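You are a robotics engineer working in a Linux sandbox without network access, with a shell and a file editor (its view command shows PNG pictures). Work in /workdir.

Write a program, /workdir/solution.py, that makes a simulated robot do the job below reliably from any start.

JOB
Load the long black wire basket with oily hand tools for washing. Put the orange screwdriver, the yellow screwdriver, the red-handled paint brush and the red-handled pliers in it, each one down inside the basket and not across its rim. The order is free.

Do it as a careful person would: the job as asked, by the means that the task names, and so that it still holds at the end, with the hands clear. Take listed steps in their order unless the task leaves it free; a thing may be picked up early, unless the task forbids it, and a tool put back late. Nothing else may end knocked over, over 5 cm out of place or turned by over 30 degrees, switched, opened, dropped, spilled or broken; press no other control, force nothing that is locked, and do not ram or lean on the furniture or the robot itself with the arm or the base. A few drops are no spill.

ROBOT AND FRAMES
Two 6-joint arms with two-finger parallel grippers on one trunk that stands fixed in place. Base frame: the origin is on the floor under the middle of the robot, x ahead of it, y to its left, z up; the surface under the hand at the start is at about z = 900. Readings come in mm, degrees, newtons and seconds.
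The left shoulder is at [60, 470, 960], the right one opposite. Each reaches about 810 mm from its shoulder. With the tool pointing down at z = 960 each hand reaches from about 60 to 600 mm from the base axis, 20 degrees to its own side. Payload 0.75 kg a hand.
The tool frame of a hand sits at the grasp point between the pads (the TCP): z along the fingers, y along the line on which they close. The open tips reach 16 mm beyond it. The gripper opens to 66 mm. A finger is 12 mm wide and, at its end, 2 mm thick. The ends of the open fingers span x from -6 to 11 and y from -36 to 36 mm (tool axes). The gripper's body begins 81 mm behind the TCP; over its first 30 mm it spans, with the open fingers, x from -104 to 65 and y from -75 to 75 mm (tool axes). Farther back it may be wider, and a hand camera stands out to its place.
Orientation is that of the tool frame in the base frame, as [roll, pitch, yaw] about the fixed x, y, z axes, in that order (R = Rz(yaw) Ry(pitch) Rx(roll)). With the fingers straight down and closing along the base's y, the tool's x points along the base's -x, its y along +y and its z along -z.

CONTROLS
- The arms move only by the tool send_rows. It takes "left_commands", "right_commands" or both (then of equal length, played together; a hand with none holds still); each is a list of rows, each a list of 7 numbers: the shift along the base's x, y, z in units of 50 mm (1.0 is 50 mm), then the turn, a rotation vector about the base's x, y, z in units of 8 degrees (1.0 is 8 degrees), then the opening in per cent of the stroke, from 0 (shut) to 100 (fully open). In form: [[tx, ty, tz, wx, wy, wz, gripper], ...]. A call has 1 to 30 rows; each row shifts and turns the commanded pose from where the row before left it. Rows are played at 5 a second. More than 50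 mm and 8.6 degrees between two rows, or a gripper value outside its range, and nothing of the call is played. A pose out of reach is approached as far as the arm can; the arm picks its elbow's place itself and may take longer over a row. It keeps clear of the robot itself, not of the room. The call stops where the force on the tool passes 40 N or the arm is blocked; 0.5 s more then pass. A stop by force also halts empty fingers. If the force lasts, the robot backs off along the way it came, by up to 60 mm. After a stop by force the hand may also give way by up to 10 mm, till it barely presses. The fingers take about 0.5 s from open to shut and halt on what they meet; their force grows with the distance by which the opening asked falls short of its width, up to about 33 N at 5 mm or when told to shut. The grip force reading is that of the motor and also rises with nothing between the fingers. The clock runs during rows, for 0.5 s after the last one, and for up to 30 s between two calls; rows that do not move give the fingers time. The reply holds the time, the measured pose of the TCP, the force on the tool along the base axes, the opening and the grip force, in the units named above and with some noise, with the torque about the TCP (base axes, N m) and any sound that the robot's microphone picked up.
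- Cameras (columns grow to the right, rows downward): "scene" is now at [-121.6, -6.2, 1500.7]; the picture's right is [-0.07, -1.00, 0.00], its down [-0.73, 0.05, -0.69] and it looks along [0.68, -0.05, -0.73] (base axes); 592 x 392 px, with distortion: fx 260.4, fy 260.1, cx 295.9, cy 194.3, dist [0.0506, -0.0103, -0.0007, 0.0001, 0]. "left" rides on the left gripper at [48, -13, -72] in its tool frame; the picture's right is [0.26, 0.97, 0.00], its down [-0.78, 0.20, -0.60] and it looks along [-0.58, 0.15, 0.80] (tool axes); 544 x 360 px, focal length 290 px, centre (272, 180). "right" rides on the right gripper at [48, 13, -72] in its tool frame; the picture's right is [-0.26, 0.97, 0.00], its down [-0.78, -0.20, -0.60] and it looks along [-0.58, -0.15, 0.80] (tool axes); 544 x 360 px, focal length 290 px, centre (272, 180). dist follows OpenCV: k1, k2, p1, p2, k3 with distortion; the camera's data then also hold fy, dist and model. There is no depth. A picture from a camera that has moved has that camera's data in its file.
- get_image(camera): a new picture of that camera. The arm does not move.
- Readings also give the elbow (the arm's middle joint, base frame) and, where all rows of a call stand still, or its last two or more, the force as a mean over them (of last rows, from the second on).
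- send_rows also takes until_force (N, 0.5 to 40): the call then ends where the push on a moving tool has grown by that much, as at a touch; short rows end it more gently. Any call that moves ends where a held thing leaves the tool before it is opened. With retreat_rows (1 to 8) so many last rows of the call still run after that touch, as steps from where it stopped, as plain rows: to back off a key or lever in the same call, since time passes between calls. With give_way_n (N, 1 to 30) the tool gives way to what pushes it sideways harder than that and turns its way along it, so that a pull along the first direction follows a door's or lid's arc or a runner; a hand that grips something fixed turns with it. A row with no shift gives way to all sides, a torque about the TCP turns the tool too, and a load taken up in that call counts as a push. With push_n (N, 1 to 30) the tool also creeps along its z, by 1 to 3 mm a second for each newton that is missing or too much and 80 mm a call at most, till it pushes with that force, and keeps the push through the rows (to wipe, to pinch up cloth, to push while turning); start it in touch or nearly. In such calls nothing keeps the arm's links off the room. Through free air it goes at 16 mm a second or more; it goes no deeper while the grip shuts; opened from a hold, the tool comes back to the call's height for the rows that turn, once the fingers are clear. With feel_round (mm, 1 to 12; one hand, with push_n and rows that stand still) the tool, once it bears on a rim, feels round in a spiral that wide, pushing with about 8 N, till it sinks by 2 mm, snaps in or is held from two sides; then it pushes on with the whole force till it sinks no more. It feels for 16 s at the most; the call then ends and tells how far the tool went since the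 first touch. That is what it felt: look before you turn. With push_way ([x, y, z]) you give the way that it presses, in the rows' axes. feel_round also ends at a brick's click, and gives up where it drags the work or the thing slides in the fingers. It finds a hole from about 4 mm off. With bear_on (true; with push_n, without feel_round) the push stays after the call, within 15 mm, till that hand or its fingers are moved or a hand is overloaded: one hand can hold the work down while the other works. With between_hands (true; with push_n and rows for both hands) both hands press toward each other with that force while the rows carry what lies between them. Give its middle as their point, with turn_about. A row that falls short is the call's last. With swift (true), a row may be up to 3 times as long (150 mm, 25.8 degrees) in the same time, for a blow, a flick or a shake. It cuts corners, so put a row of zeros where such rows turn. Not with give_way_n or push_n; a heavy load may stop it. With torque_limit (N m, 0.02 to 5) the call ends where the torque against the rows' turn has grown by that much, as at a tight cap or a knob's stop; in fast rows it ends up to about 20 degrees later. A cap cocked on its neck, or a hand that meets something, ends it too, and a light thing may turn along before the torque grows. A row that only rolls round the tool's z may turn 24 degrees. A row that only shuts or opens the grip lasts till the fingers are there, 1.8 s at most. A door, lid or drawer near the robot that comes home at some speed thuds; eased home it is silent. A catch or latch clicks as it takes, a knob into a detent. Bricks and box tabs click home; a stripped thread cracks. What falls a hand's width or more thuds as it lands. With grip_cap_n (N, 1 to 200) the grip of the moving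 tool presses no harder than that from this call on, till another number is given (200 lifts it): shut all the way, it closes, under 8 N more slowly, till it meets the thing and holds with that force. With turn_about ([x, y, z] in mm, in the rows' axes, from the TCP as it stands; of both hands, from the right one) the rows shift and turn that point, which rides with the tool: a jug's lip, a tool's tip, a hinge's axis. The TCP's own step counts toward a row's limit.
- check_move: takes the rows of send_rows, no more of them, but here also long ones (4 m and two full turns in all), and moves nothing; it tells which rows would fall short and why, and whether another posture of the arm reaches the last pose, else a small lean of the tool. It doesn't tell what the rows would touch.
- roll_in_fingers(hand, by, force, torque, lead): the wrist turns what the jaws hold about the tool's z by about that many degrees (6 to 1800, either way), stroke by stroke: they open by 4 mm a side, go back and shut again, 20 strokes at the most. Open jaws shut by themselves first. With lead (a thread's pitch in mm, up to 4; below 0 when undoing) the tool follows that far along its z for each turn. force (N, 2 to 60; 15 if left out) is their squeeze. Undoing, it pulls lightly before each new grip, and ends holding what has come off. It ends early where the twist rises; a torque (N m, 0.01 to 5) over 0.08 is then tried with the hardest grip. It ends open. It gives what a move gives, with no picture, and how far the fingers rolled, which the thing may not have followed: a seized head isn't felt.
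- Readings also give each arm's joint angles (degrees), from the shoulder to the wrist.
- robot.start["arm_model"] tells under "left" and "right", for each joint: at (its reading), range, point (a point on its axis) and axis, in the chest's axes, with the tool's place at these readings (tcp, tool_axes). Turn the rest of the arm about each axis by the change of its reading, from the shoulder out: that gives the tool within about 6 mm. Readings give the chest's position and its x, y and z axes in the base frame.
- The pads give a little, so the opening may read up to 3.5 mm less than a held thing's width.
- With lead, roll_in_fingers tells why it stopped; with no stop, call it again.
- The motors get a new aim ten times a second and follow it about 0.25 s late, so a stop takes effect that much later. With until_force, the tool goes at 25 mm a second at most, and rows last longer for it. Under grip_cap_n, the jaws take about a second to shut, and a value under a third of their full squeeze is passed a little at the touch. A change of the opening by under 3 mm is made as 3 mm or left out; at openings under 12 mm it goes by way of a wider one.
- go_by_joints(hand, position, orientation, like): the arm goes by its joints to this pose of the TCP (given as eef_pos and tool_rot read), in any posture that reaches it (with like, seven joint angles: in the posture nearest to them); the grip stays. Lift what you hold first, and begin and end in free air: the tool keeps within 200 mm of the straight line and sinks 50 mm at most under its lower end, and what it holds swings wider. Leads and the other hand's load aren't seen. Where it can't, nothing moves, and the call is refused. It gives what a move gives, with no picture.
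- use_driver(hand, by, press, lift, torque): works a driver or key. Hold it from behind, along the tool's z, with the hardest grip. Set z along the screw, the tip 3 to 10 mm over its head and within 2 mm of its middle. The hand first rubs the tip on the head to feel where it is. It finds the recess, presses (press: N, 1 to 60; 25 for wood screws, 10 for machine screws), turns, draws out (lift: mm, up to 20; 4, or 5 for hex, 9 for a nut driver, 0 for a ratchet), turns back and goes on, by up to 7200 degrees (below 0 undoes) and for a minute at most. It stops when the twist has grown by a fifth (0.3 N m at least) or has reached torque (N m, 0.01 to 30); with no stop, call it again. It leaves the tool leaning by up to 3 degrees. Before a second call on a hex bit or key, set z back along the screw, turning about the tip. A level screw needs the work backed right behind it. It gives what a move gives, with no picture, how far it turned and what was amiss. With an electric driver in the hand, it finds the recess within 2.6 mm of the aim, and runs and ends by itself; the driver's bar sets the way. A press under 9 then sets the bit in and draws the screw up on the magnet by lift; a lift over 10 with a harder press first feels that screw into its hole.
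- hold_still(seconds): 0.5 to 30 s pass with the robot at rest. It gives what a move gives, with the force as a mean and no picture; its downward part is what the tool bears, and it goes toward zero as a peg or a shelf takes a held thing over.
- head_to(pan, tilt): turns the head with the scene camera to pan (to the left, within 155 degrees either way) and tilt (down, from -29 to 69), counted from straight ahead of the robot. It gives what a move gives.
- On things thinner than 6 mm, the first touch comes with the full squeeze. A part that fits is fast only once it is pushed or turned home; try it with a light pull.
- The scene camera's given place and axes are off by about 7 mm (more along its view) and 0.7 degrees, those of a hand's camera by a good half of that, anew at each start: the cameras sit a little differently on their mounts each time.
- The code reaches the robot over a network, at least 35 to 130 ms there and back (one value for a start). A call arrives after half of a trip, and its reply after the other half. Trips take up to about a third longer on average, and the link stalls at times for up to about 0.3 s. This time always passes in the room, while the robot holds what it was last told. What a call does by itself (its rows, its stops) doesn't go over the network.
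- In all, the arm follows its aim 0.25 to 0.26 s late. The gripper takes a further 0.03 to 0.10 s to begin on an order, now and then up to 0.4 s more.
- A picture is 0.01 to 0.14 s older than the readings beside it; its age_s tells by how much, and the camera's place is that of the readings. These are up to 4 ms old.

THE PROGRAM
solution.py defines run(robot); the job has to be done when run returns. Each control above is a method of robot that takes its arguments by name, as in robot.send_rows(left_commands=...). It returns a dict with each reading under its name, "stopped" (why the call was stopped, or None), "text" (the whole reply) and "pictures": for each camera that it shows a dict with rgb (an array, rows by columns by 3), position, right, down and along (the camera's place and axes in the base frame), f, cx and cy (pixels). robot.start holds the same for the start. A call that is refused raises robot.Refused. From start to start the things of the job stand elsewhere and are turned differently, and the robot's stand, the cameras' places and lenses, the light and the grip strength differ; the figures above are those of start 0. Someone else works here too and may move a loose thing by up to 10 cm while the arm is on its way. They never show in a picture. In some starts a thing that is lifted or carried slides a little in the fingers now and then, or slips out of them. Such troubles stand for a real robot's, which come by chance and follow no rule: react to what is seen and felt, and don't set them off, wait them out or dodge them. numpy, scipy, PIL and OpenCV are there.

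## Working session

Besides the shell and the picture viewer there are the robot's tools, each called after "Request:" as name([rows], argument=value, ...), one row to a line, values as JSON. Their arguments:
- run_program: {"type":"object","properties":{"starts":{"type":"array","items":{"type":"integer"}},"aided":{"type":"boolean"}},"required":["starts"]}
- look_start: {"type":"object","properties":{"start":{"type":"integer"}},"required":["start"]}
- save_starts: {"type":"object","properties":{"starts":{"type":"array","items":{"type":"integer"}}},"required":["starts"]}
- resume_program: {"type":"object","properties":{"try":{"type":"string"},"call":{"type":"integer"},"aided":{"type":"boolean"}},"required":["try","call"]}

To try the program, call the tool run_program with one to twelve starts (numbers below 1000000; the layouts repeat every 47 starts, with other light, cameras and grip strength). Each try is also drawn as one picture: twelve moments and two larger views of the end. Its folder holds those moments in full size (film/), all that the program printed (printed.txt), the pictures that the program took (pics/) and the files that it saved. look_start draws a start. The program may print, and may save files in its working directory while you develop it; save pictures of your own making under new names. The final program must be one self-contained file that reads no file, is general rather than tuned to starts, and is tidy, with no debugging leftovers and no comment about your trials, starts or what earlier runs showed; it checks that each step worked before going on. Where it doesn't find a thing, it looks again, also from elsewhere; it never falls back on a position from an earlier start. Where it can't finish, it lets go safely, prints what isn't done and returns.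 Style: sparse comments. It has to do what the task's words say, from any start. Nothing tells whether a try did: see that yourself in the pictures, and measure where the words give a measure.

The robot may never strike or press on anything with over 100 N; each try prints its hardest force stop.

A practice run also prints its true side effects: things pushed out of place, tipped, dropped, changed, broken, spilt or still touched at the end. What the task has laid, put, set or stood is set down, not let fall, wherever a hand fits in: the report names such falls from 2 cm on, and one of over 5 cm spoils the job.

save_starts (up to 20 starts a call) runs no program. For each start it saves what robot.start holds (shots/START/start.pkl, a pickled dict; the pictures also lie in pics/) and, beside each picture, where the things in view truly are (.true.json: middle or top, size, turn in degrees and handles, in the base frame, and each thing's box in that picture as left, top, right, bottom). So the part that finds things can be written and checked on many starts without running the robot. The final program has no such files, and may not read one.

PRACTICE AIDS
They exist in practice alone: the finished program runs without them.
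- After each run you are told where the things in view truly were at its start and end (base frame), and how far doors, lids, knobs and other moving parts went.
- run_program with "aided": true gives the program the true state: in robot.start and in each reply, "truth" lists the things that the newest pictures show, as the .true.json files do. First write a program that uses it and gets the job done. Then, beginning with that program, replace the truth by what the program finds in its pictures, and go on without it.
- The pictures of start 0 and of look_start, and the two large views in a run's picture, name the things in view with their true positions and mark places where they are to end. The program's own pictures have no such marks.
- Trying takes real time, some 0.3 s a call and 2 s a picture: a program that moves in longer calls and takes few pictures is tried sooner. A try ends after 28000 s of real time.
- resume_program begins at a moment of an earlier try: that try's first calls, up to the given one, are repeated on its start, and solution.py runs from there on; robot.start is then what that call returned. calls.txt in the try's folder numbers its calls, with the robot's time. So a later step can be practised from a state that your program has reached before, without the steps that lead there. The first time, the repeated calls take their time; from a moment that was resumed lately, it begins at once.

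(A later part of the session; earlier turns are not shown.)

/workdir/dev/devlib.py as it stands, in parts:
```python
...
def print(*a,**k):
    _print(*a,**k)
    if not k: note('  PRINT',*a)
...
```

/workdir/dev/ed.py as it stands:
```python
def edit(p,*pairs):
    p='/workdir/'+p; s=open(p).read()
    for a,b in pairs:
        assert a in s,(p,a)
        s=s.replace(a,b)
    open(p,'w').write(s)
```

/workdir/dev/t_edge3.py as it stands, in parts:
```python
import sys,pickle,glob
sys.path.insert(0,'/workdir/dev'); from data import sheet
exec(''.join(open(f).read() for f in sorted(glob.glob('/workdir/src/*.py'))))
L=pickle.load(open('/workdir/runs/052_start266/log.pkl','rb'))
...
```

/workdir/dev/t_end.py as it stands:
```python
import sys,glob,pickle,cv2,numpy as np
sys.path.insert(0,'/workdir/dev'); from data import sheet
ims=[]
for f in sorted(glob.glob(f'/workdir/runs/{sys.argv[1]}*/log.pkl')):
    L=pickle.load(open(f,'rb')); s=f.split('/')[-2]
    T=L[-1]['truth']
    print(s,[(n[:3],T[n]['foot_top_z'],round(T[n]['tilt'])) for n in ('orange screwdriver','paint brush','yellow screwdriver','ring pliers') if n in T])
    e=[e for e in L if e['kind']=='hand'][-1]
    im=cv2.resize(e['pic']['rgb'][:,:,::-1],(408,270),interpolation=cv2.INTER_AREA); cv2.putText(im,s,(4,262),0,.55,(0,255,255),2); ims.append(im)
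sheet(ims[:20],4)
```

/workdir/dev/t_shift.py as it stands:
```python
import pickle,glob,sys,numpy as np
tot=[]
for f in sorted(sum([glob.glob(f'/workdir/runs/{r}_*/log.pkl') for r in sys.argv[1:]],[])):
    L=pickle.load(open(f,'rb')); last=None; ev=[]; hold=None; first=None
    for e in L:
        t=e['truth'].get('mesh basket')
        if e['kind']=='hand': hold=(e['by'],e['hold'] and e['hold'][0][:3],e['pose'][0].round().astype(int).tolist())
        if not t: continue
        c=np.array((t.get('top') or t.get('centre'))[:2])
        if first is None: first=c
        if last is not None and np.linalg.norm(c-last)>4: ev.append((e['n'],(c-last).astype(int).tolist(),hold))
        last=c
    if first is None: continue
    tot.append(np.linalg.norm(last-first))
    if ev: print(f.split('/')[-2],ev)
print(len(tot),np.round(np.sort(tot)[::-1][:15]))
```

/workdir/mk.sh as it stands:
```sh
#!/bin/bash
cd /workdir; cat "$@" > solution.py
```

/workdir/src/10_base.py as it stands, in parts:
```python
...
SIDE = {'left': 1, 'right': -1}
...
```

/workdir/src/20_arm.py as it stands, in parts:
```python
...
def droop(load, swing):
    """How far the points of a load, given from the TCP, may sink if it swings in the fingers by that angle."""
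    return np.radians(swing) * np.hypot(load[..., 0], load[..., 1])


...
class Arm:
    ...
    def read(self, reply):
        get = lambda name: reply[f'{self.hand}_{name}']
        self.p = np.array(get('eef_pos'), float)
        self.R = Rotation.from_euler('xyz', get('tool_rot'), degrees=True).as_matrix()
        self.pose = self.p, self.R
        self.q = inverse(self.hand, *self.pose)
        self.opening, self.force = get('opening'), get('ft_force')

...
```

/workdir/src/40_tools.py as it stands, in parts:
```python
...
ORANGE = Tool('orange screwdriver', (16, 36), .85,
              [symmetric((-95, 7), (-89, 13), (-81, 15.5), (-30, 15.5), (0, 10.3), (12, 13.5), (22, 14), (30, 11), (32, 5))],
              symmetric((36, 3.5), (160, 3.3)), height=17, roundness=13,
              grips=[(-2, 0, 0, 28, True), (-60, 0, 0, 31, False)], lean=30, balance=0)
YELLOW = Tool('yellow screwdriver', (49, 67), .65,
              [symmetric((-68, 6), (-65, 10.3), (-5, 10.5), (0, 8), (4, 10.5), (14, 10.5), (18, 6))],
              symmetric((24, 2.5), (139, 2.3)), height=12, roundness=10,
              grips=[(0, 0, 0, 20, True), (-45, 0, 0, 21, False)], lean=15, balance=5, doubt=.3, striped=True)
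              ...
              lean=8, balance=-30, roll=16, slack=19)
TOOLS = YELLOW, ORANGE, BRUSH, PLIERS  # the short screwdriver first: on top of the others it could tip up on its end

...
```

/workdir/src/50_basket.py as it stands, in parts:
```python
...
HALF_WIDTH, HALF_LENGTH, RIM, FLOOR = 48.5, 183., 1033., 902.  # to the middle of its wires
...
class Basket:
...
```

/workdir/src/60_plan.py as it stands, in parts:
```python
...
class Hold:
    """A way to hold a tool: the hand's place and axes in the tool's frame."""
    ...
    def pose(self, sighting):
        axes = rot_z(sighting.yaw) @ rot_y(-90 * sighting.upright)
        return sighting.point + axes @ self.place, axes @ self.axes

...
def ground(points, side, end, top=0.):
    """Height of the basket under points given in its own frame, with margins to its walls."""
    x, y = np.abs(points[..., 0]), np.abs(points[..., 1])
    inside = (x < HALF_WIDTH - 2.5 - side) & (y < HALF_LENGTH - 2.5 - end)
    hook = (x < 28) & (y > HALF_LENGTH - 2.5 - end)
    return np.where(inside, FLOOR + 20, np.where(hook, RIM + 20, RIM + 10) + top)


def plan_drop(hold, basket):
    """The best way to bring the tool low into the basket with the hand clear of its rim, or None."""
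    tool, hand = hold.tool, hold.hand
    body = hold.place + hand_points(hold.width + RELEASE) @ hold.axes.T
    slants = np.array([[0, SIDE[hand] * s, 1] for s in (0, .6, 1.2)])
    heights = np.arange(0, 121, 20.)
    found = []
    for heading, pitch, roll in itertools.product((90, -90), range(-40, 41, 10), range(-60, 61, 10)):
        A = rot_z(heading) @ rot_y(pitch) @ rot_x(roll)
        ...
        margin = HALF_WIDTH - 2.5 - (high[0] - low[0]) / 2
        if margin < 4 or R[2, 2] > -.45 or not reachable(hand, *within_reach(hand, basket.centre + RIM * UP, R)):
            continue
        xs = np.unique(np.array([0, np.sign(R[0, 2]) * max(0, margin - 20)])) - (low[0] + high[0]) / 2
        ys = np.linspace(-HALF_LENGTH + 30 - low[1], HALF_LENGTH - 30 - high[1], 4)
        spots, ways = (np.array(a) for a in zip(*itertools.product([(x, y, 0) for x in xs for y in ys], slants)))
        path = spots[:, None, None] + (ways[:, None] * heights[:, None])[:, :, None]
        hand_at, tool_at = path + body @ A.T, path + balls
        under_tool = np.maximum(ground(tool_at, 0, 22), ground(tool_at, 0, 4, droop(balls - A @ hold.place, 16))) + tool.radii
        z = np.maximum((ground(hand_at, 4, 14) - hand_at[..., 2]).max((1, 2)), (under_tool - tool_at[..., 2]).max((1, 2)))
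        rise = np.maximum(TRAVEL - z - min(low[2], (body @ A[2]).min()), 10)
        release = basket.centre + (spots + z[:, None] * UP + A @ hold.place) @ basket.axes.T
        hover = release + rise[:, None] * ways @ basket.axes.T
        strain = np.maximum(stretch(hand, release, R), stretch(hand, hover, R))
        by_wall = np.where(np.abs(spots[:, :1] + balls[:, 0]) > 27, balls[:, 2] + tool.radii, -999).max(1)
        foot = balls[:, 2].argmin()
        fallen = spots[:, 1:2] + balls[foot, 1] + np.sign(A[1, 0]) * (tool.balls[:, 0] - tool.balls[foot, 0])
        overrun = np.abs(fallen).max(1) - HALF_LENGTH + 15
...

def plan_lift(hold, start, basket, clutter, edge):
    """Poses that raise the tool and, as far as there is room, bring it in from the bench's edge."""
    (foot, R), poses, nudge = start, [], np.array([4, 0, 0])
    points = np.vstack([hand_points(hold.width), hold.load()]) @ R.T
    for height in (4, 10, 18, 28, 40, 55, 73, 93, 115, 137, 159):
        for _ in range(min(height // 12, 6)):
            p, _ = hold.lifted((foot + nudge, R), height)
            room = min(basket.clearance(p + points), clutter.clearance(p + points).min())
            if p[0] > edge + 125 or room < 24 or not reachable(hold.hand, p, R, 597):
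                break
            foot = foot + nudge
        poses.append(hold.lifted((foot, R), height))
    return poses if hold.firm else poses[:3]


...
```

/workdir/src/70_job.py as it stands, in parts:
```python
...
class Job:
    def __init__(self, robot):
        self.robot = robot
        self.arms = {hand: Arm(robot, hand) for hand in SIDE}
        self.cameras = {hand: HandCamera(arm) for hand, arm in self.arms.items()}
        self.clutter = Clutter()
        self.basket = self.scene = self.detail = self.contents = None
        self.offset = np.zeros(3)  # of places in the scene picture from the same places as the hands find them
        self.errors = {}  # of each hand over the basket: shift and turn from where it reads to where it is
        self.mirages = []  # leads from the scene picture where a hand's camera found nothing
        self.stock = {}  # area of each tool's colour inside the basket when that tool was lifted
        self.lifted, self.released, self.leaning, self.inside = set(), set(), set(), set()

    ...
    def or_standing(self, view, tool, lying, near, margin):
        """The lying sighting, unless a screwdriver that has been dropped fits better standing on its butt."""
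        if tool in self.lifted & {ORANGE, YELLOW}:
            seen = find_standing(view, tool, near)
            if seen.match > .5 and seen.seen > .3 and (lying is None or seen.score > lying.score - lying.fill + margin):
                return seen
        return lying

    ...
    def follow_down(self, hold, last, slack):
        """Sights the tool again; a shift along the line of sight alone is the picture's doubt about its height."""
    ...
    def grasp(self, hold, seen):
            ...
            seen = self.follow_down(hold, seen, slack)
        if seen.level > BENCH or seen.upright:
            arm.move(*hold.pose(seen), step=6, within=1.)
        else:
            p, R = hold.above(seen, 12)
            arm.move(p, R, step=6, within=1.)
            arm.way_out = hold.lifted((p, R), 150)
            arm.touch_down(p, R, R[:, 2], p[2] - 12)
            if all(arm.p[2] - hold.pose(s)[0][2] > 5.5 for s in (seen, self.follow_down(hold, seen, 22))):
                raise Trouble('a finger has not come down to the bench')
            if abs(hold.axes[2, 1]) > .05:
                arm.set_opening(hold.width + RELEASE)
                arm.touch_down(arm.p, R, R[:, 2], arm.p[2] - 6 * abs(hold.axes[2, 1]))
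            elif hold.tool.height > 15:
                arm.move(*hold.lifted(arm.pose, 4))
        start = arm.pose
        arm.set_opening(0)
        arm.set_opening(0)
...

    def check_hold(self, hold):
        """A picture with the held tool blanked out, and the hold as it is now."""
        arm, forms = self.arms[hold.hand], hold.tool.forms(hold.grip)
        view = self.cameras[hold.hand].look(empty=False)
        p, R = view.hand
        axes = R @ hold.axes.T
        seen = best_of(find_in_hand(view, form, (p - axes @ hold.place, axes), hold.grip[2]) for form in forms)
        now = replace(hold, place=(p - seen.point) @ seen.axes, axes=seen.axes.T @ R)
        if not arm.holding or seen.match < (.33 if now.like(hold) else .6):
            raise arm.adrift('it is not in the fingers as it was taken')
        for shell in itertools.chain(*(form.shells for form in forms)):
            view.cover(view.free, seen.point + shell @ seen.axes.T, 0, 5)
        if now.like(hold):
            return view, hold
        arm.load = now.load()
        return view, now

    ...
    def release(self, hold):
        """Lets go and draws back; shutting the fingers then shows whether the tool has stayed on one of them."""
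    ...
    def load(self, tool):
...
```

```bash
cd /workdir; cp src/60_plan.py /tmp/old_plan.py; python3 - <<'E'
import sys
sys.path.insert(0,'/workdir/dev')
from ed import edit
edit('src/60_plan.py',
("""        under_tool = np.maximum(ground(tool_at, 0, 22), ground(tool_at, 0, 4, droop(balls - A @ hold.place, 16))) + tool.radii
""","""        heap = FLOOR + 20 + 14 * np.abs(ways[:, 1, None, None])  # coming in at a slant, it must not shove what lies there
        under_tool = np.maximum(ground(tool_at, 0, 22), ground(tool_at, 0, 4, droop(balls - A @ hold.place, 16)))
        under_tool = np.maximum(under_tool, heap) + tool.radii
"""))
edit('src/70_job.py',
("""        self.mirages = []""","""        self.leeway = dict.fromkeys(SIDE, 5.5)  # by which each hand's camera may misjudge the height of a tool
        self.mirages = []"""),
("""            if all(arm.p[2] - hold.pose(s)[0][2] > 5.5 for s in (seen, self.follow_down(hold, seen, 22))):
""","""            if all(arm.p[2] - hold.pose(s)[0][2] > self.leeway[hold.hand] for s in (seen, self.follow_down(hold, seen, 22))):
                self.leeway[hold.hand] += 3
"""))
E
cat > dev/t_heap.py <<'E'
import sys,pickle,glob
from multiprocessing import Pool
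exec(''.join(open(f).read() for f in sorted(glob.glob('/workdir/src/*.py'))))
new=plan_drop; src=open('/tmp/old_plan.py').read(); exec(src[src.index('def plan_drop'):src.index('def plan_lift')]); old=plan_drop
def one(f):
    out=[];done=set()
    for e in pickle.load(open(f,'rb')):
        if e['kind']=='hand' and e['by']=='check_hold':
            n,place,axes=e['hold']; k=(n,tuple(place.round()))
            if k in done: continue
            done.add(k); tool=[t for t in TOOLS if t.name==n][0]
            h=Hold(e['hand'],tool,tool.grips[0],place,axes,tool.grips[0][3],0,True); b=Basket(*e['basket'])
            r=[]
            for fn in (old,new):
                d=fn(h,b)
                if d is None: r.append((999,0,0)); continue
                w=d.hover[0]-d.release[0]; r.append((d.cost,abs(w[1]/w[2]),(d.release[0]+h.load()@d.release[1].T)[:,2].min()))
            out.append((n[:3],r))
    return out
with Pool(2) as P: res=sum(P.map(one,sorted(glob.glob('/workdir/runs/05[125]_*/log.pkl'))),[])
for n in ('yel','ora','pai','pli'):
    a=np.array([r for m,r in res if m==n])
    print(n,len(a),'over380',(a[:,:,0]>380).sum(0),'median cost',np.median(a[:,:,0],0).round(),'slant',a[:,:,1].mean(0).round(2),'low z',np.median(a[:,:,2],0).round(),'changed',(abs(a[:,0,0]-a[:,1,0])>1).sum())
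E
python3 dev/t_heap.py
```

```text
yel 32 over380 [0 0] median cost [140. 141.] slant [0.99 0.86] low z [948. 948.] changed 9
ora 36 over380 [0 0] median cost [158. 159.] slant [0.75 0.63] low z [951. 955.] changed 10
pai 37 over380 [2 2] median cost [185. 185.] slant [0.73 0.71] low z [958. 958.] changed 3
pli 37 over380 [0 0] median cost [193. 193.] slant [0.29 0.29] low z [969. 969.] changed 0
```

```bash
cd /workdir; cat > dev/t_heap2.py <<'E'
exec(open('/workdir/dev/t_heap.py').read().split('def one')[0])
for f,n in (('055_start284',198),('045_start242',196)):
    L=pickle.load(open(f'/workdir/runs/{f}/log.pkl','rb'))
    e=[e for e in L if e['kind']=='hand' and e['by']=='check_hold' and e['n']<=n+2][-1]
    nm,place,axes=e['hold']; tool=[t for t in TOOLS if t.name==nm][0]
    h=Hold(e['hand'],tool,tool.grips[0],place,axes,tool.grips[0][3],0,True); b=Basket(*e['basket'])
    print(f,e['n'],b.centre,{k:(t['centre'],t['yaw'],t['foot_top_z']) for k,t in e['truth'].items() if 'screwdriver' in k or k=='paint brush'})
    for fn in (old,new):
        d=fn(h,b); P=d.release[0]+h.load()@d.release[1].T
        print('  ',round(d.cost),d.hover[0].round(),d.release[0].round(),'tip',P[P[:,2].argmin()].round(),'y range',P[:,1].min().round(),P[:,1].max().round())
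E
python3 dev/t_heap2.py
```

```text
055_start284 198 [498.04010081  68.42044777   0.        ] {'orange screwdriver': ([503.0, 33.0, 920.0], 98.0, [904.0, 935.0]), 'yellow screwdriver': ([530.0, 111.0, 914.0], 91.0, [904.0, 924.0]), 'paint brush': ([505.0, 168.0, 1076.0], -88.0, [999.0, 1153.0])}
   136 [ 491.  275. 1158.] [ 496.  118. 1026.] tip [485.  -4. 942.] y range -9.0 181.0
   136 [ 491.  275. 1158.] [ 496.  118. 1026.] tip [485.  -4. 942.] y range -9.0 181.0
045_start242 196 [ 435.78909458 -119.5941868     0.        ] {'orange screwdriver': ([440.0, -170.0, 957.0], 95.0, [900.0, 1014.0]), 'yellow screwdriver': ([425.0, -111.0, 917.0], 98.0, [902.0, 933.0]), 'paint brush': ([436.0, -29.0, 1085.0], -76.0, [1004.0, 1166.0])}
   160 [ 423.   82. 1166.] [ 435.  -66. 1043.] tip [ 433. -180.  949.] y range -199.0 -6.0
   160 [ 423.   82. 1166.] [ 435.  -66. 1043.] tip [ 433. -180.  949.] y range -199.0 -6.0
```

```bash
cd /workdir; sed -i 's/heap = FLOOR + 20 + 14 \*/heap = FLOOR + 20 + 27 */' src/60_plan.py; python3 dev/t_heap.py; python3 dev/t_heap2.py | cut -c1-120; ./mk.sh src/*.py dev/devlib.py
```

```text
yel 32 over380 [0 0] median cost [140. 143.] slant [0.99 0.66] low z [948. 957.] changed 20
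ora 36 over380 [0 0] median cost [158. 159.] slant [0.75 0.5 ] low z [951. 962.] changed 14
pai 37 over380 [2 2] median cost [185. 185.] slant [0.73 0.68] low z [958. 958.] changed 6
pli 37 over380 [0 0] median cost [193. 193.] slant [0.29 0.28] low z [969. 969.] changed 1
055_start284 198 [498.04010081  68.42044777   0.        ] {'orange screwdriver': ([503.0, 33.0, 920.0], 98.0, [904.0, 93
   136 [ 491.  275. 1158.] [ 496.  118. 1026.] tip [485.  -4. 942.] y range -9.0 181.0
   141 [ 491.  257. 1133.] [ 495.  118. 1017.] tip [483. -18. 957.] y range -19.0 185.0
045_start242 196 [ 435.78909458 -119.5941868     0.        ] {'orange screwdriver': ([440.0, -170.0, 957.0], 95.0, [900.
   160 [ 423.   82. 1166.] [ 435.  -66. 1043.] tip [ 433. -180.  949.] y range -199.0 -6.0
   163 [ 429.    8. 1166.] [ 435.  -66. 1043.] tip [ 433. -180.  949.] y range -199.0 -6.0
```

```bash
cd /workdir; python3 - <<'E'
import sys
sys.path.insert(0,'/workdir/dev')
from ed import edit
edit('src/60_plan.py',
("""        heap = FLOOR + 20 + 27 * np.abs(ways[:, 1, None, None])  # coming in at a slant, it must not shove what lies there
""","""        heap = FLOOR + 20 + 27 * np.abs(ways[:, 1, None, None]) * (tool not in SCREWDRIVERS)  # a slanting way in could shove those
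"""))
edit('src/40_tools.py',
("""TOOLS = YELLOW""","""SCREWDRIVERS = {YELLOW, ORANGE}
TOOLS = YELLOW"""))
edit('src/70_job.py',("self.lifted & {ORANGE, YELLOW}","self.lifted & SCREWDRIVERS"))
E
python3 dev/t_heap.py; ./mk.sh src/*.py; awk 'length>132{print FILENAME": "FNR": "length}' solution.py; cp solution.py dev/final_v3.py; ./mk.sh src/*.py dev/devlib.py
```

```text
yel 32 over380 [0 0] median cost [140. 140.] slant [0.99 0.99] low z [948. 948.] changed 0
ora 36 over380 [0 0] median cost [158. 158.] slant [0.75 0.75] low z [951. 951.] changed 0
pai 37 over380 [2 2] median cost [185. 185.] slant [0.73 0.68] low z [958. 958.] changed 6
pli 37 over380 [0 0] median cost [193. 193.] slant [0.29 0.28] low z [969. 969.] changed 1
```

Request:
run_program(starts=[283,284,291,292,293,294,295,296,297,298,299,300], aided=true)

```text
start 283: the program ran to its end; ended at 515 s after 364 calls; force stops 0; side effects: none; picture: runs/056_start283/film.png
truly, at the start (base frame, mm): orange screwdriver middle [337.0, -116.0, 920.0], turned -95.0 degrees; mesh basket top [454.0, -58.0, 905.0], turned -94.0 degrees; yellow screwdriver middle [331.0, -480.0, 913.0], turned 92.0 degrees; paint brush middle [390.0, 245.0, 908.0], turned -154.0 degrees; ring pliers middle [566.0, -434.0, 906.0], turned -21.0 degrees; mesh basket middle [454.0, -58.0, 972.0], turned -94.0 degrees
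truly, at the end (base frame, mm): orange screwdriver middle [442.0, -48.0, 921.0], turned -108.0 degrees; mesh basket top [454.0, -58.0, 905.0], turned -94.0 degrees; yellow screwdriver middle [444.0, -94.0, 915.0], turned 107.0 degrees; paint brush middle [464.0, -62.0, 939.0], turned 98.0 degrees; ring pliers middle [444.0, -125.0, 938.0], turned 146.0 degrees; shift solenoid middle [522.0, -710.0, 1011.0], turned -158.0 degrees; hex key middle [454.0, -484.0, 902.0], turned -175.0 degrees; shift solenoid middle [536.0, -742.0, 1011.0], turned -158.0 degrees; clutch drum middle [471.0, -809.0, 940.0], turned -90.0 degrees; shift solenoid middle [546.0, -770.0, 1011.0], turned -158.0 degrees; valve body middle [504.0, -825.0, 1010.0], turned -158.0 degrees; shift solenoid middle [556.0, -801.0, 1011.0], turned -158.0 degrees
truly, parts that move: pliers handle turns from 0 (shut) to 24 (open) degrees: -0 at the start, -0 to 2.1 on the way, 1.1 at the end; tester on key slides from 0 (shut) to 2 (open) mm: -0 at the start, -0 to -0 on the way, -0 at the end; test key slides from 0 (shut) to 2 (open) mm: -0 at the start, -0 to -0 on the way, -0 at the end; bath start key slides from 0 (shut) to 2 (open) mm: -0 at the start, -0 to -0 on the way, -0 at the end; bath heat key slides from 0 (shut) to 2 (open) mm: -0 at the start, -0 to -0 on the way, -0 at the end; pump hub bush slides from 0 (shut) to 15 (open) mm: 0 at the start, 0 to 0 on the way, 0 at the end
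paint brush: a finger has not come down to the bench
pliers: stopped in row 9 (right hand): the held thing left the tool; the commanded pose is now the measured one
All four tools are in the basket.

start 284: the program ran to its end; ended at 508 s after 345 calls; force stops 0; side effects: none; picture: runs/056_start284/film.png
truly, at the start (base frame, mm): orange screwdriver middle [375.0, 94.0, 920.0], turned 97.0 degrees; mesh basket top [495.0, 70.0, 905.0], turned -90.0 degrees; yellow screwdriver middle [329.0, -279.0, 913.0], turned 98.0 degrees; paint brush middle [409.0, 354.0, 908.0], turned 4.0 degrees; ring pliers middle [615.0, -333.0, 906.0], turned 121.0 degrees; shift solenoid middle [522.0, -510.0, 1011.0], turned -158.0 degrees; shift solenoid middle [536.0, -542.0, 1011.0], turned -158.0 degrees; shift solenoid middle [546.0, -570.0, 1011.0], turned -158.0 degrees; valve body middle [504.0, -625.0, 1010.0], turned -158.0 degrees; clutch drum middle [471.0, -609.0, 940.0], turned -90.0 degrees; shift solenoid middle [556.0, -601.0, 1011.0], turned -158.0 degrees; shift solenoid middle [568.0, -632.0, 1011.0], turned -158.0 degrees; shift solenoid middle [586.0, -688.0, 1011.0], turned -158.0 degrees; funnel middle [630.0, 390.0, 962.0], turned -90.0 degrees; pliers handle middle [601.0, -285.0, 906.0], turned to -0.0 degrees (shut 0.0, open 24.0)
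truly, at the end (base frame, mm): orange screwdriver middle [525.0, 26.0, 924.0], turned 86.0 degrees; mesh basket top [496.0, 70.0, 905.0], turned -90.0 degrees; yellow screwdriver middle [503.0, 5.0, 917.0], turned -97.0 degrees; paint brush middle [475.0, 87.0, 919.0], turned -90.0 degrees; ring pliers middle [519.0, 88.0, 941.0], turned 5.0 degrees; valve body middle [504.0, -625.0, 1010.0], turned -158.0 degrees; clutch drum middle [471.0, -609.0, 940.0], turned -90.0 degrees; shift solenoid middle [522.0, -510.0, 1011.0], turned -158.0 degrees; shift solenoid middle [536.0, -542.0, 1011.0], turned -158.0 degrees; shift solenoid middle [546.0, -570.0, 1011.0], turned -158.0 degrees; shift solenoid middle [556.0, -601.0, 1011.0], turned -158.0 degrees; shift solenoid middle [568.0, -632.0, 1011.0], turned -158.0 degrees; shift solenoid middle [586.0, -688.0, 1011.0], turned -158.0 degrees
truly, parts that move: pliers handle turns from 0 (shut) to 24 (open) degrees: -0 at the start, -0 to 7.4 on the way, 7.4 at the end; test key slides from 0 (shut) to 2 (open) mm: -0 at the start, -0 to -0 on the way, -0 at the end; tester on key slides from 0 (shut) to 2 (open) mm: -0 at the start, -0 to -0 on the way, -0 at the end
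yellow screwdriver: stopped in row 5 (right hand): the held thing left the tool; the commanded pose is now the measured one
pliers: it is no longer under the hand
All four tools are in the basket.

start 291: the program ran to its end; ended at 436 s after 320 calls; force stops 0; side effects: none; picture: runs/056_start291/film.png
truly, at the start (base frame, mm): orange screwdriver middle [303.0, -64.0, 920.0], turned 61.0 degrees; mesh basket top [445.0, -130.0, 905.0], turned -90.0 degrees; yellow screwdriver middle [294.0, -366.0, 913.0], turned 136.0 degrees; paint brush middle [332.0, 254.0, 908.0], turned -151.0 degrees; ring pliers middle [585.0, -564.0, 906.0], turned 34.0 degrees; mesh basket middle [445.0, -130.0, 972.0], turned -90.0 degrees; hex key middle [404.0, -484.0, 902.0], turned -175.0 degrees; pump hub bush middle [600.0, 690.0, 945.0], slid to 0.0 (shut 0.0, open 15.0); pump hub middle [600.0, 690.0, 920.0], turned -90.0 degrees; funnel middle [580.0, 190.0, 962.0], turned -90.0 degrees
truly, at the end (base frame, mm): orange screwdriver middle [407.0, -110.0, 920.0], turned -97.0 degrees; yellow screwdriver middle [427.0, -119.0, 917.0], turned 84.0 degrees; paint brush middle [466.0, -138.0, 912.0], turned 91.0 degrees; ring pliers middle [455.0, -138.0, 925.0], turned -7.0 degrees; shift solenoid middle [472.0, -710.0, 1011.0], turned -158.0 degrees; hex key middle [404.0, -484.0, 902.0], turned -175.0 degrees; shift solenoid middle [486.0, -742.0, 1011.0], turned -158.0 degrees; shift solenoid middle [496.0, -770.0, 1011.0], turned -158.0 degrees; clutch drum middle [421.0, -809.0, 940.0], turned -90.0 degrees; valve body middle [454.0, -825.0, 1010.0], turned -158.0 degrees; shift solenoid middle [506.0, -801.0, 1011.0], turned -158.0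 degrees; shift solenoid middle [518.0, -832.0, 1011.0], turned -158.0 degrees
truly, parts that move: pump hub bush slides from 0 (shut) to 15 (open) mm: 0 at the start, 0 to 0 on the way, 0 at the end; bath heat key slides from 0 (shut) to 2 (open) mm: -0 at the start, -0 to -0 on the way, -0 at the end; bath start key slides from 0 (shut) to 2 (open) mm: -0 at the start, -0 to -0 on the way, -0 at the end; tester on key slides from 0 (shut) to 2 (open) mm: -0 at the start, -0 to -0 on the way, -0 at the end; test key slides from 0 (shut) to 2 (open) mm: -0 at the start, -0 to -0 on the way, -0 at the end; pliers handle turns from 0 (shut) to 24 (open) degrees: -0 at the start, -0 to 19.4 on the way, 19.4 at the end; probe arm turns from -9 (shut) to 106 (open) degrees: 106 at the start, 106 to 106 on the way, 106 at the end
orange screwdriver: stopped in row 8 (right hand): the held thing left the tool; the commanded pose is now the measured one
All four tools are in the basket.

start 292: the program ran to its end; ended at 426 s after 285 calls; force stops 0; side effects: none; picture: runs/056_start292/film.png
truly, at the start (base frame, mm): orange screwdriver middle [410.0, 64.0, 920.0], turned 88.0 degrees; mesh basket top [495.0, -30.0, 905.0], turned -90.0 degrees; yellow screwdriver middle [347.0, -289.0, 913.0], turned -50.0 degrees; paint brush middle [454.0, 371.0, 908.0], turned -78.0 degrees; ring pliers middle [666.0, -416.0, 906.0], turned -154.0 degrees; shift solenoid middle [522.0, -610.0, 1011.0], turned -158.0 degrees; hex key middle [454.0, -384.0, 902.0], turned -175.0 degrees; shift solenoid middle [536.0, -642.0, 1011.0], turned -158.0 degrees; shift solenoid middle [546.0, -670.0, 1011.0], turned -158.0 degrees; clutch drum middle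 [471.0, -709.0, 940.0], turned -90.0 degrees; valve body middle [504.0, -725.0, 1010.0], turned -158.0 degrees; shift solenoid middle [556.0, -701.0, 1011.0], turned -158.0 degrees; shift solenoid middle [568.0, -732.0, 1011.0], turned -158.0 degrees; pliers handle middle [617.0, -425.0, 906.0], turned to -0.0 degrees (shut 0.0, open 24.0); funnel middle [630.0, 290.0, 962.0], turned -90.0 degrees
truly, at the end (base frame, mm): orange screwdriver middle [520.0, -40.0, 917.0], turned 80.0 degrees; mesh basket top [502.0, -28.0, 905.0], turned -90.0 degrees; yellow screwdriver middle [465.0, -79.0, 914.0], turned 95.0 degrees; paint brush middle [513.0, 3.0, 928.0], turned 103.0 degrees; ring pliers middle [489.0, -49.0, 938.0], turned -15.0 degrees; shift solenoid middle [522.0, -610.0, 1011.0], turned -158.0 degrees; valve body middle [504.0, -725.0, 1010.0], turned -158.0 degrees; clutch drum middle [471.0, -709.0, 940.0], turned -90.0 degrees; shift solenoid middle [536.0, -642.0, 1011.0], turned -158.0 degrees; shift solenoid middle [546.0, -670.0, 1011.0], turned -158.0 degrees; shift solenoid middle [556.0, -701.0, 1011.0], turned -158.0 degrees; shift solenoid middle [568.0, -732.0, 1011.0], turned -158.0 degrees
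truly, parts that move: pliers handle turns from 0 (shut) to 24 (open) degrees: -0 at the start, -0 to 1.3 on the way, 1.3 at the end; tester on key slides from 0 (shut) to 2 (open) mm: -0 at the start, -0 to -0 on the way, -0 at the end; test key slides from 0 (shut) to 2 (open) mm: -0 at the start, -0 to -0 on the way, -0 at the end; pump hub bush slides from 0 (shut) to 15 (open) mm: 0 at the start, 0 to 0 on the way, 0 at the end
All four tools are in the basket.

start 293: the program ran to its end; ended at 465 s after 327 calls; force stops 0; side effects: none; picture: runs/056_start293/film.png
truly, at the start (base frame, mm): orange screwdriver middle [274.0, -35.0, 920.0], turned -101.0 degrees; yellow screwdriver middle [305.0, -294.0, 913.0], turned -124.0 degrees; paint brush middle [358.0, 292.0, 908.0], turned 92.0 degrees; ring pliers middle [611.0, -451.0, 906.0], turned -103.0 degrees; hex key middle [404.0, -434.0, 902.0], turned -175.0 degrees; shift solenoid middle [472.0, -660.0, 1011.0], turned -158.0 degrees; shift solenoid middle [486.0, -692.0, 1011.0], turned -158.0 degrees; shift solenoid middle [496.0, -720.0, 1011.0], turned -158.0 degrees; shift solenoid middle [506.0, -751.0, 1011.0], turned -158.0 degrees; pliers handle middle [588.0, -494.0, 906.0], turned to -0.0 degrees (shut 0.0, open 24.0); valve body middle [454.0, -775.0, 1010.0], turned -158.0 degrees; clutch drum middle [421.0, -759.0, 940.0], turned -90.0 degrees; shift solenoid middle [518.0, -782.0, 1011.0], turned -158.0 degrees; funnel middle [580.0, 240.0, 962.0], turned -90.0 degrees; spacer sleeve middle [609.0, -323.0, 903.0], turned -90.0 degrees
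truly, at the end (base frame, mm): orange screwdriver middle [449.0, -88.0, 924.0], turned 77.0 degrees; yellow screwdriver middle [451.0, -7.0, 914.0], turned 72.0 degrees; paint brush middle [484.0, -65.0, 928.0], turned 90.0 degrees; ring pliers middle [433.0, -115.0, 938.0], turned -14.0 degrees; shift solenoid middle [472.0, -660.0, 1011.0], turned -158.0 degrees; shift solenoid middle [486.0, -692.0, 1011.0], turned -158.0 degrees; valve body middle [454.0, -775.0, 1010.0], turned -158.0 degrees; shift solenoid middle [496.0, -720.0, 1011.0], turned -158.0 degrees; clutch drum middle [421.0, -759.0, 940.0], turned -90.0 degrees; shift solenoid middle [506.0, -751.0, 1011.0], turned -158.0 degrees; shift solenoid middle [518.0, -782.0, 1011.0], turned -158.0 degrees; shift solenoid middle [536.0, -838.0, 1011.0], turned -158.0 degrees
truly, parts that move: pliers handle turns from 0 (shut) to 24 (open) degrees: -0 at the start, -0 to 3.9 on the way, 3.9 at the end; test key slides from 0 (shut) to 2 (open) mm: -0 at the start, -0 to -0 on the way, -0 at the end; tester on key slides from 0 (shut) to 2 (open) mm: -0 at the start, -0 to -0 on the way, -0 at the end; pump hub bush slides from 0 (shut) to 15 (open) mm: 0 at the start, 0 to 0 on the way, 0 at the end
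orange screwdriver: stopped in row 12 (right hand): the held thing left the tool; the commanded pose is now the measured one
All four tools are in the basket.

start 294: the program ran to its end; ended at 431 s after 313 calls; force stops 0; side effects: none; picture: runs/056_start294/film.png
truly, at the start (base frame, mm): orange screwdriver middle [292.0, 17.0, 920.0], turned -60.0 degrees; yellow screwdriver middle [351.0, -386.0, 913.0], turned 85.0 degrees; paint brush middle [325.0, 400.0, 908.0], turned 120.0 degrees; ring pliers middle [762.0, -379.0, 906.0], turned 73.0 degrees; shift solenoid middle [472.0, -610.0, 1011.0], turned -158.0 degrees; hex key middle [404.0, -384.0, 902.0], turned -175.0 degrees; shift solenoid middle [486.0, -642.0, 1011.0], turned -158.0 degrees; shift solenoid middle [496.0, -670.0, 1011.0], turned -158.0 degrees; valve body middle [454.0, -725.0, 1010.0], turned -158.0 degrees; shift solenoid middle [506.0, -701.0, 1011.0], turned -158.0 degrees; clutch drum middle [421.0, -709.0, 940.0], turned -90.0 degrees; shift solenoid middle [518.0, -732.0, 1011.0], turned -158.0 degrees; funnel middle [580.0, 290.0, 962.0], turned -90.0 degrees
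truly, at the end (base frame, mm): orange screwdriver middle [446.0, 9.0, 939.0], turned 91.0 degrees; mesh basket top [446.0, -30.0, 905.0], turned -90.0 degrees; paint brush middle [429.0, 35.0, 912.0], turned 93.0 degrees; ring pliers middle [431.0, -54.0, 957.0], turned 140.0 degrees; shift solenoid middle [472.0, -610.0, 1011.0], turned -158.0 degrees; shift solenoid middle [486.0, -642.0, 1011.0], turned -158.0 degrees; valve body middle [454.0, -725.0, 1010.0], turned -158.0 degrees; clutch drum middle [421.0, -709.0, 940.0], turned -90.0 degrees; shift solenoid middle [496.0, -670.0, 1011.0], turned -158.0 degrees; shift solenoid middle [506.0, -701.0, 1011.0], turned -158.0 degrees; shift solenoid middle [518.0, -732.0, 1011.0], turned -158.0 degrees; hex key middle [404.0, -384.0, 902.0], turned -175.0 degrees; shift solenoid middle [536.0, -788.0, 1011.0], turned -158.0 degrees
truly, parts that move: pliers handle turns from 0 (shut) to 24 (open) degrees: -0 at the start, -0 to 10 on the way, -0 at the end; test key slides from 0 (shut) to 2 (open) mm: -0 at the start, -0 to -0 on the way, -0 at the end; tester on key slides from 0 (shut) to 2 (open) mm: -0 at the start, -0 to -0 on the way, -0 at the end; pump hub bush slides from 0 (shut) to 15 (open) mm: 0 at the start, 0 to 0 on the way, 0 at the end
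pliers: it is no longer under the hand
All four tools are in the basket.

start 295: the program ran to its end; ended at 561 s after 396 calls; force stops 0; side effects: none; picture: runs/056_start295/film.png
truly, at the start (base frame, mm): orange screwdriver middle [389.0, -15.0, 920.0], turned -84.0 degrees; yellow screwdriver middle [334.0, -347.0, 913.0], turned 97.0 degrees; paint brush middle [462.0, 262.0, 908.0], turned 57.0 degrees; ring pliers middle [539.0, -525.0, 906.0], turned -77.0 degrees; hex key middle [454.0, -434.0, 902.0], turned -175.0 degrees; mesh basket middle [495.0, -80.0, 972.0], turned -90.0 degrees
truly, at the end (base frame, mm): orange screwdriver middle [488.0, -64.0, 920.0], turned -102.0 degrees; yellow screwdriver middle [488.0, -116.0, 911.0], turned 114.0 degrees; paint brush middle [484.0, -18.0, 942.0], turned -95.0 degrees; ring pliers middle [505.0, -93.0, 919.0], turned -19.0 degrees; shift solenoid middle [522.0, -660.0, 1011.0], turned -158.0 degrees; shift solenoid middle [536.0, -692.0, 1011.0], turned -158.0 degrees; clutch drum middle [471.0, -759.0, 940.0], turned -90.0 degrees; valve body middle [504.0, -775.0, 1010.0], turned -158.0 degrees; hex key middle [454.0, -434.0, 902.0], turned -175.0 degrees; shift solenoid middle [546.0, -720.0, 1011.0], turned -158.0 degrees; shift solenoid middle [556.0, -751.0, 1011.0], turned -158.0 degrees
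truly, parts that move: pliers handle turns from 0 (shut) to 24 (open) degrees: -0 at the start, -0 to 12.2 on the way, 12.2 at the end; test key slides from 0 (shut) to 2 (open) mm: -0 at the start, -0 to -0 on the way, -0 at the end; tester on key slides from 0 (shut) to 2 (open) mm: -0 at the start, -0 to -0 on the way, -0 at the end; probe arm turns from -9 (shut) to 106 (open) degrees: 106 at the start, 106 to 106 on the way, 106 at the end; bath heat key slides from 0 (shut) to 2 (open) mm: -0 at the start, -0 to -0 on the way, -0 at the end; pump hub bush slides from 0 (shut) to 15 (open) mm: 0 at the start, 0 to 0 on the way, 0 at the end
orange screwdriver: stopped in row 8 (right hand): the held thing left the tool; the commanded pose is now the measured one
paint brush: stopped in row 7 (left hand): the held thing left the tool; the commanded pose is now the measured one
All four tools are in the basket.

start 296: the program ran to its end; ended at 427 s after 299 calls; force stops 0; side effects: none; picture: runs/056_start296/film.png
truly, at the start (base frame, mm): orange screwdriver middle [376.0, -95.0, 920.0], turned 104.0 degrees; yellow screwdriver middle [382.0, -419.0, 913.0], turned 114.0 degrees; paint brush middle [376.0, 214.0, 908.0], turned -167.0 degrees; ring pliers middle [652.0, -527.0, 906.0], turned 64.0 degrees; hex key middle [454.0, -434.0, 902.0], turned -175.0 degrees; mesh basket middle [495.0, -80.0, 972.0], turned -90.0 degrees
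truly, at the end (base frame, mm): orange screwdriver middle [473.0, -30.0, 925.0], turned -92.0 degrees; mesh basket top [497.0, -80.0, 905.0], turned -89.0 degrees; yellow screwdriver middle [524.0, -83.0, 915.0], turned -80.0 degrees; paint brush middle [501.0, -124.0, 917.0], turned 104.0 degrees; ring pliers middle [504.0, -95.0, 937.0], turned 164.0 degrees; shift solenoid middle [522.0, -660.0, 1011.0], turned -158.0 degrees; shift solenoid middle [536.0, -692.0, 1011.0], turned -158.0 degrees; clutch drum middle [471.0, -759.0, 940.0], turned -90.0 degrees; valve body middle [504.0, -775.0, 1010.0], turned -158.0 degrees; shift solenoid middle [546.0, -720.0, 1011.0], turned -158.0 degrees; hex key middle [454.0, -434.0, 902.0], turned -175.0 degrees; shift solenoid middle [556.0, -751.0, 1011.0], turned -158.0 degrees; shift solenoid middle [568.0, -782.0, 1011.0], turned -158.0 degrees
truly, parts that move: pliers handle turns from 0 (shut) to 24 (open) degrees: -0 at the start, -0 to 10.6 on the way, 3.9 at the end; bath heat key slides from 0 (shut) to 2 (open) mm: -0 at the start, -0 to -0 on the way, -0 at the end; tester on key slides from 0 (shut) to 2 (open) mm: -0 at the start, -0 to -0 on the way, -0 at the end; test key slides from 0 (shut) to 2 (open) mm: -0 at the start, -0 to -0 on the way, -0 at the end; probe arm turns from -9 (shut) to 106 (open) degrees: 106 at the start, 106 to 106 on the way, 106 at the end; pump hub bush slides from 0 (shut) to 15 (open) mm: 0 at the start, 0 to 0 on the way, 0 at the end
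All four tools are in the basket.

start 297: the program ran to its end; ended at 504 s after 361 calls; force stops 0; side effects: none; picture: runs/056_start297/film.png
truly, at the start (base frame, mm): orange screwdriver middle [389.0, -68.0, 920.0], turned -99.0 degrees; mesh basket top [495.0, -30.0, 905.0], turned -90.0 degrees; yellow screwdriver middle [388.0, -313.0, 913.0], turned 107.0 degrees; paint brush middle [452.0, 369.0, 908.0], turned -83.0 degrees; ring pliers middle [616.0, -399.0, 906.0], turned -107.0 degrees; shift solenoid middle [522.0, -610.0, 1011.0], turned -158.0 degrees; hex key middle [454.0, -384.0, 902.0], turned -175.0 degrees; shift solenoid middle [536.0, -642.0, 1011.0], turned -158.0 degrees; shift solenoid middle [546.0, -670.0, 1011.0], turned -158.0 degrees; clutch drum middle [471.0, -709.0, 940.0], turned -90.0 degrees; valve body middle [504.0, -725.0, 1010.0], turned -158.0 degrees; shift solenoid middle [556.0, -701.0, 1011.0], turned -158.0 degrees; pliers handle middle [590.0, -441.0, 906.0], turned to -0.0 degrees (shut 0.0, open 24.0); funnel middle [630.0, 290.0, 962.0], turned -90.0 degrees
truly, at the end (base frame, mm): orange screwdriver middle [510.0, 1.0, 927.0], turned 92.0 degrees; mesh basket top [495.0, -30.0, 905.0], turned -90.0 degrees; yellow screwdriver middle [509.0, -94.0, 911.0], turned 91.0 degrees; paint brush middle [518.0, 38.0, 934.0], turned 96.0 degrees; ring pliers middle [466.0, -25.0, 920.0], turned -1.0 degrees; shift solenoid middle [522.0, -610.0, 1011.0], turned -158.0 degrees; valve body middle [504.0, -725.0, 1010.0], turned -158.0 degrees; clutch drum middle [471.0, -709.0, 940.0], turned -90.0 degrees; shift solenoid middle [536.0, -642.0, 1011.0], turned -158.0 degrees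; shift solenoid middle [546.0, -670.0, 1011.0], turned -158.0 degrees; shift solenoid middle [556.0, -701.0, 1011.0], turned -158.0 degrees; shift solenoid middle [568.0, -732.0, 1011.0], turned -158.0 degrees; hex key middle [454.0, -384.0, 902.0], turned -175.0 degrees
truly, parts that move: pliers handle turns from 0 (shut) to 24 (open) degrees: -0 at the start, -0 to 5.8 on the way, 5.8 at the end; test key slides from 0 (shut) to 2 (open) mm: -0 at the start, -0 to -0 on the way, -0 at the end; tester on key slides from 0 (shut) to 2 (open) mm: -0 at the start, -0 to -0 on the way, -0 at the end; pump hub bush slides from 0 (shut) to 15 (open) mm: 0 at the start, 0 to 0 on the way, 0 at the end
paint brush: it is no longer under the hand
pliers: stopped in row 9 (right hand): the held thing left the tool; the commanded pose is now the measured one
All four tools are in the basket.

start 298: the program ran to its end; ended at 497 s after 338 calls; force stops 0; side effects: none; picture: runs/056_start298/film.png
truly, at the start (base frame, mm): orange screwdriver middle [299.0, -21.0, 920.0], turned -114.0 degrees; mesh basket top [445.0, -80.0, 905.0], turned -90.0 degrees; yellow screwdriver middle [328.0, -391.0, 913.0], turned -97.0 degrees; paint brush middle [360.0, 288.0, 908.0], turned -13.0 degrees; ring pliers middle [477.0, -502.0, 906.0], turned -4.0 degrees; hex key middle [404.0, -434.0, 902.0], turned -175.0 degrees; mesh basket middle [445.0, -80.0, 972.0], turned -90.0 degrees; funnel middle [580.0, 240.0, 962.0], turned -90.0 degrees
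truly, at the end (base frame, mm): orange screwdriver middle [429.0, -49.0, 924.0], turned 97.0 degrees; yellow screwdriver middle [482.0, -135.0, 911.0], turned -92.0 degrees; paint brush middle [469.0, -79.0, 932.0], turned 93.0 degrees; ring pliers middle [464.0, -103.0, 941.0], turned -167.0 degrees; shift solenoid middle [472.0, -660.0, 1011.0], turned -158.0 degrees; shift solenoid middle [486.0, -692.0, 1011.0], turned -158.0 degrees; valve body middle [454.0, -775.0, 1010.0], turned -158.0 degrees; shift solenoid middle [496.0, -720.0, 1011.0], turned -158.0 degrees; clutch drum middle [421.0, -759.0, 940.0], turned -90.0 degrees; hex key middle [404.0, -434.0, 902.0], turned -175.0 degrees; shift solenoid middle [506.0, -751.0, 1011.0], turned -158.0 degrees; shift solenoid middle [518.0, -782.0, 1011.0], turned -158.0 degrees
truly, parts that move: pliers handle turns from 0 (shut) to 24 (open) degrees: -0 at the start, -0 to 3.9 on the way, 3.9 at the end; tester on key slides from 0 (shut) to 2 (open) mm: -0 at the start, -0 to -0 on the way, -0 at the end; test key slides from 0 (shut) to 2 (open) mm: -0 at the start, -0 to -0 on the way, -0 at the end; pump hub bush slides from 0 (shut) to 15 (open) mm: 0 at the start, 0 to 0 on the way, 0 at the end
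yellow screwdriver: it is no longer under the hand
yellow screwdriver: a finger has not come down to the bench
All four tools are in the basket.

start 299: the program ran to its end; ended at 500 s after 339 calls; force stops 0; side effects: none; picture: runs/056_start299/film.png
truly, at the start (base frame, mm): orange screwdriver middle [285.0, 12.0, 920.0], turned 102.0 degrees; mesh basket top [421.0, -62.0, 905.0], turned -91.0 degrees; yellow screwdriver middle [285.0, -368.0, 913.0], turned 76.0 degrees; paint brush middle [362.0, 343.0, 908.0], turned 179.0 degrees; ring pliers middle [543.0, -509.0, 906.0], turned 48.0 degrees; hex key middle [404.0, -434.0, 902.0], turned -175.0 degrees; mesh basket middle [421.0, -62.0, 972.0], turned -91.0 degrees; funnel middle [580.0, 240.0, 962.0], turned -90.0 degrees
truly, at the end (base frame, mm): orange screwdriver middle [414.0, -97.0, 917.0], turned -103.0 degrees; mesh basket top [424.0, -61.0, 905.0], turned -92.0 degrees; yellow screwdriver middle [447.0, -57.0, 915.0], turned 78.0 degrees; paint brush middle [462.0, -61.0, 930.0], turned 88.0 degrees; ring pliers middle [406.0, -111.0, 934.0], turned -15.0 degrees; shift solenoid middle [472.0, -660.0, 1011.0], turned -158.0 degrees; shift solenoid middle [486.0, -692.0, 1011.0], turned -158.0 degrees; valve body middle [454.0, -775.0, 1010.0], turned -158.0 degrees; shift solenoid middle [496.0, -720.0, 1011.0], turned -158.0 degrees; clutch drum middle [421.0, -759.0, 940.0], turned -90.0 degrees; hex key middle [404.0, -434.0, 902.0], turned -175.0 degrees; shift solenoid middle [506.0, -751.0, 1011.0], turned -158.0 degrees; shift solenoid middle [518.0, -782.0, 1011.0], turned -158.0 degrees
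truly, parts that move: pliers handle turns from 0 (shut) to 24 (open) degrees: -0 at the start, -0 to 3.3 on the way, 3.3 at the end; tester on key slides from 0 (shut) to 2 (open) mm: -0 at the start, -0 to -0 on the way, -0 at the end; test key slides from 0 (shut) to 2 (open) mm: -0 at the start, -0 to -0 on the way, -0 at the end; pump hub bush slides from 0 (shut) to 15 (open) mm: 0 at the start, 0 to 0 on the way, 0 at the end; bath heat key slides from 0 (shut) to 2 (open) mm: -0 at the start, -0 to -0 on the way, -0 at the end
yellow screwdriver: it is no longer under the hand
orange screwdriver: stopped in row 11 (right hand): the held thing left the tool; the commanded pose is now the measured one
All four tools are in the basket.

start 300: the program ran to its end; ended at 530 s after 355 calls; force stops 0; side effects: none; picture: runs/056_start300/film.png
truly, at the start (base frame, mm): orange screwdriver middle [384.0, 29.0, 920.0], turned -65.0 degrees; yellow screwdriver middle [432.0, -245.0, 913.0], turned -68.0 degrees; paint brush middle [435.0, 451.0, 908.0], turned -95.0 degrees; ring pliers middle [653.0, -372.0, 906.0], turned 58.0 degrees; shift solenoid middle [572.0, -560.0, 1011.0], turned -158.0 degrees; shift solenoid middle [586.0, -592.0, 1011.0], turned -158.0 degrees; hex key middle [504.0, -334.0, 902.0], turned -175.0 degrees; clutch drum middle [521.0, -659.0, 940.0], turned -90.0 degrees; shift solenoid middle [596.0, -620.0, 1011.0], turned -158.0 degrees; valve body middle [554.0, -675.0, 1010.0], turned -158.0 degrees; shift solenoid middle [606.0, -651.0, 1011.0], turned -158.0 degrees; shift solenoid middle [618.0, -682.0, 1011.0], turned -158.0 degrees
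truly, at the end (base frame, mm): orange screwdriver middle [564.0, 42.0, 922.0], turned -93.0 degrees; mesh basket top [546.0, 20.0, 905.0], turned -90.0 degrees; yellow screwdriver middle [585.0, 57.0, 917.0], turned 87.0 degrees; paint brush middle [526.0, 56.0, 913.0], turned -88.0 degrees; ring pliers middle [564.0, -46.0, 929.0], turned 169.0 degrees; clutch drum middle [521.0, -659.0, 940.0], turned -90.0 degrees; valve body middle [554.0, -675.0, 1010.0], turned -158.0 degrees; shift solenoid middle [572.0, -560.0, 1011.0], turned -158.0 degrees; shift solenoid middle [586.0, -592.0, 1011.0], turned -158.0 degrees; shift solenoid middle [596.0, -620.0, 1011.0], turned -158.0 degrees
truly, parts that move: pliers handle turns from 0 (shut) to 24 (open) degrees: -0 at the start, -0 to 10.5 on the way, 4.1 at the end; test key slides from 0 (shut) to 2 (open) mm: -0 at the start, -0 to -0 on the way, -0 at the end; tester on key slides from 0 (shut) to 2 (open) mm: -0 at the start, -0 to -0 on the way, -0 at the end; probe arm turns from -9 (shut) to 106 (open) degrees: 106 at the start, 106 to 106 on the way, 106 at the end; pump hub bush slides from 0 (shut) to 15 (open) mm: 0 at the start, 0 to 0 on the way, 0 at the end
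yellow screwdriver: stopped in row 11 (right hand): the held thing left the tool; the commanded pose is now the measured one
yellow screwdriver: a finger has not come down to the bench
All four tools are in the basket.
```

```bash
cd /workdir; python3 dev/t_end.py 056; grep "yellow" runs/056_start294/notes.txt | tail -2 | cut -c1-170; python3 - <<'E'
import pickle
L=pickle.load(open('/workdir/runs/056_start294/log.pkl','rb')); t=L[-1]['truth']['yellow screwdriver']; print(t['centre'],t['t'])
E
python3 dev/t_shift.py 056
```

```text
056_start283 [('ora', [902.0, 940.0], 1), ('pai', [922.0, 956.0], 5), ('yel', [902.0, 927.0], 1), ('rin', [901.0, 975.0], 29)]
056_start284 [('ora', [900.0, 948.0], 3), ('pai', [896.0, 942.0], 25), ('yel', [902.0, 933.0], 2), ('rin', [903.0, 980.0], 65)]
056_start291 [('ora', [904.0, 935.0], 90), ('pai', [902.0, 921.0], 179), ('yel', [902.0, 933.0], 2), ('rin', [896.0, 955.0], 20)]
056_start292 [('ora', [893.0, 941.0], 90), ('pai', [899.0, 958.0], 11), ('yel', [904.0, 924.0], 90), ('rin', [916.0, 960.0], 22)]
056_start293 [('ora', [900.0, 948.0], 3), ('pai', [891.0, 964.0], 91), ('yel', [904.0, 924.0], 90), ('rin', [926.0, 951.0], 3)]
056_start294 [('ora', [917.0, 961.0], 77), ('pai', [904.0, 921.0], 0), ('yel', [895.0, 927.0], 178), ('rin', [900.0, 1014.0], 48)]
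056_start295 [('ora', [904.0, 935.0], 90), ('pai', [929.0, 955.0], 3), ('yel', [895.0, 928.0], 90), ('rin', [899.0, 940.0], 8)]
056_start296 [('ora', [904.0, 947.0], 92), ('pai', [898.0, 935.0], 5), ('yel', [902.0, 927.0], 1), ('rin', [901.0, 973.0], 15)]
056_start297 [('ora', [899.0, 955.0], 6), ('pai', [899.0, 969.0], 15), ('yel', [895.0, 927.0], 90), ('rin', [899.0, 941.0], 41)]
056_start298 [('ora', [900.0, 948.0], 3), ('pai', [905.0, 958.0], 10), ('yel', [895.0, 927.0], 90), ('rin', [915.0, 968.0], 171)]
056_start299 [('ora', [893.0, 941.0], 90), ('pai', [891.0, 968.0], 91), ('yel', [902.0, 927.0], 1), ('rin', [906.0, 961.0], 14)]
056_start300 [('ora', [903.0, 941.0], 1), ('pai', [902.0, 925.0], 2), ('yel', [902.0, 933.0], 2), ('rin', [898.0, 959.0], 13)]
 12   37s locate S([ 347. -429.  912.] 90 seen 1.00 m 0.78 f 0.72 st 0 sc 1.38) yellow screwdriver T([351.0, -386.0, 913.0] yaw 85 tilt 2 z [898.0, 929.0])
 81  112s locate - yellow screwdriver T([467.0, 10.0, 911.0] yaw 89 tilt 178 z [896.0, 927.0])
[463.0, 10.0, 911.0] 431.1
12 [7. 3. 3. 2. 1. 1. 1. 0. 0. 0. 0. 0.]
```

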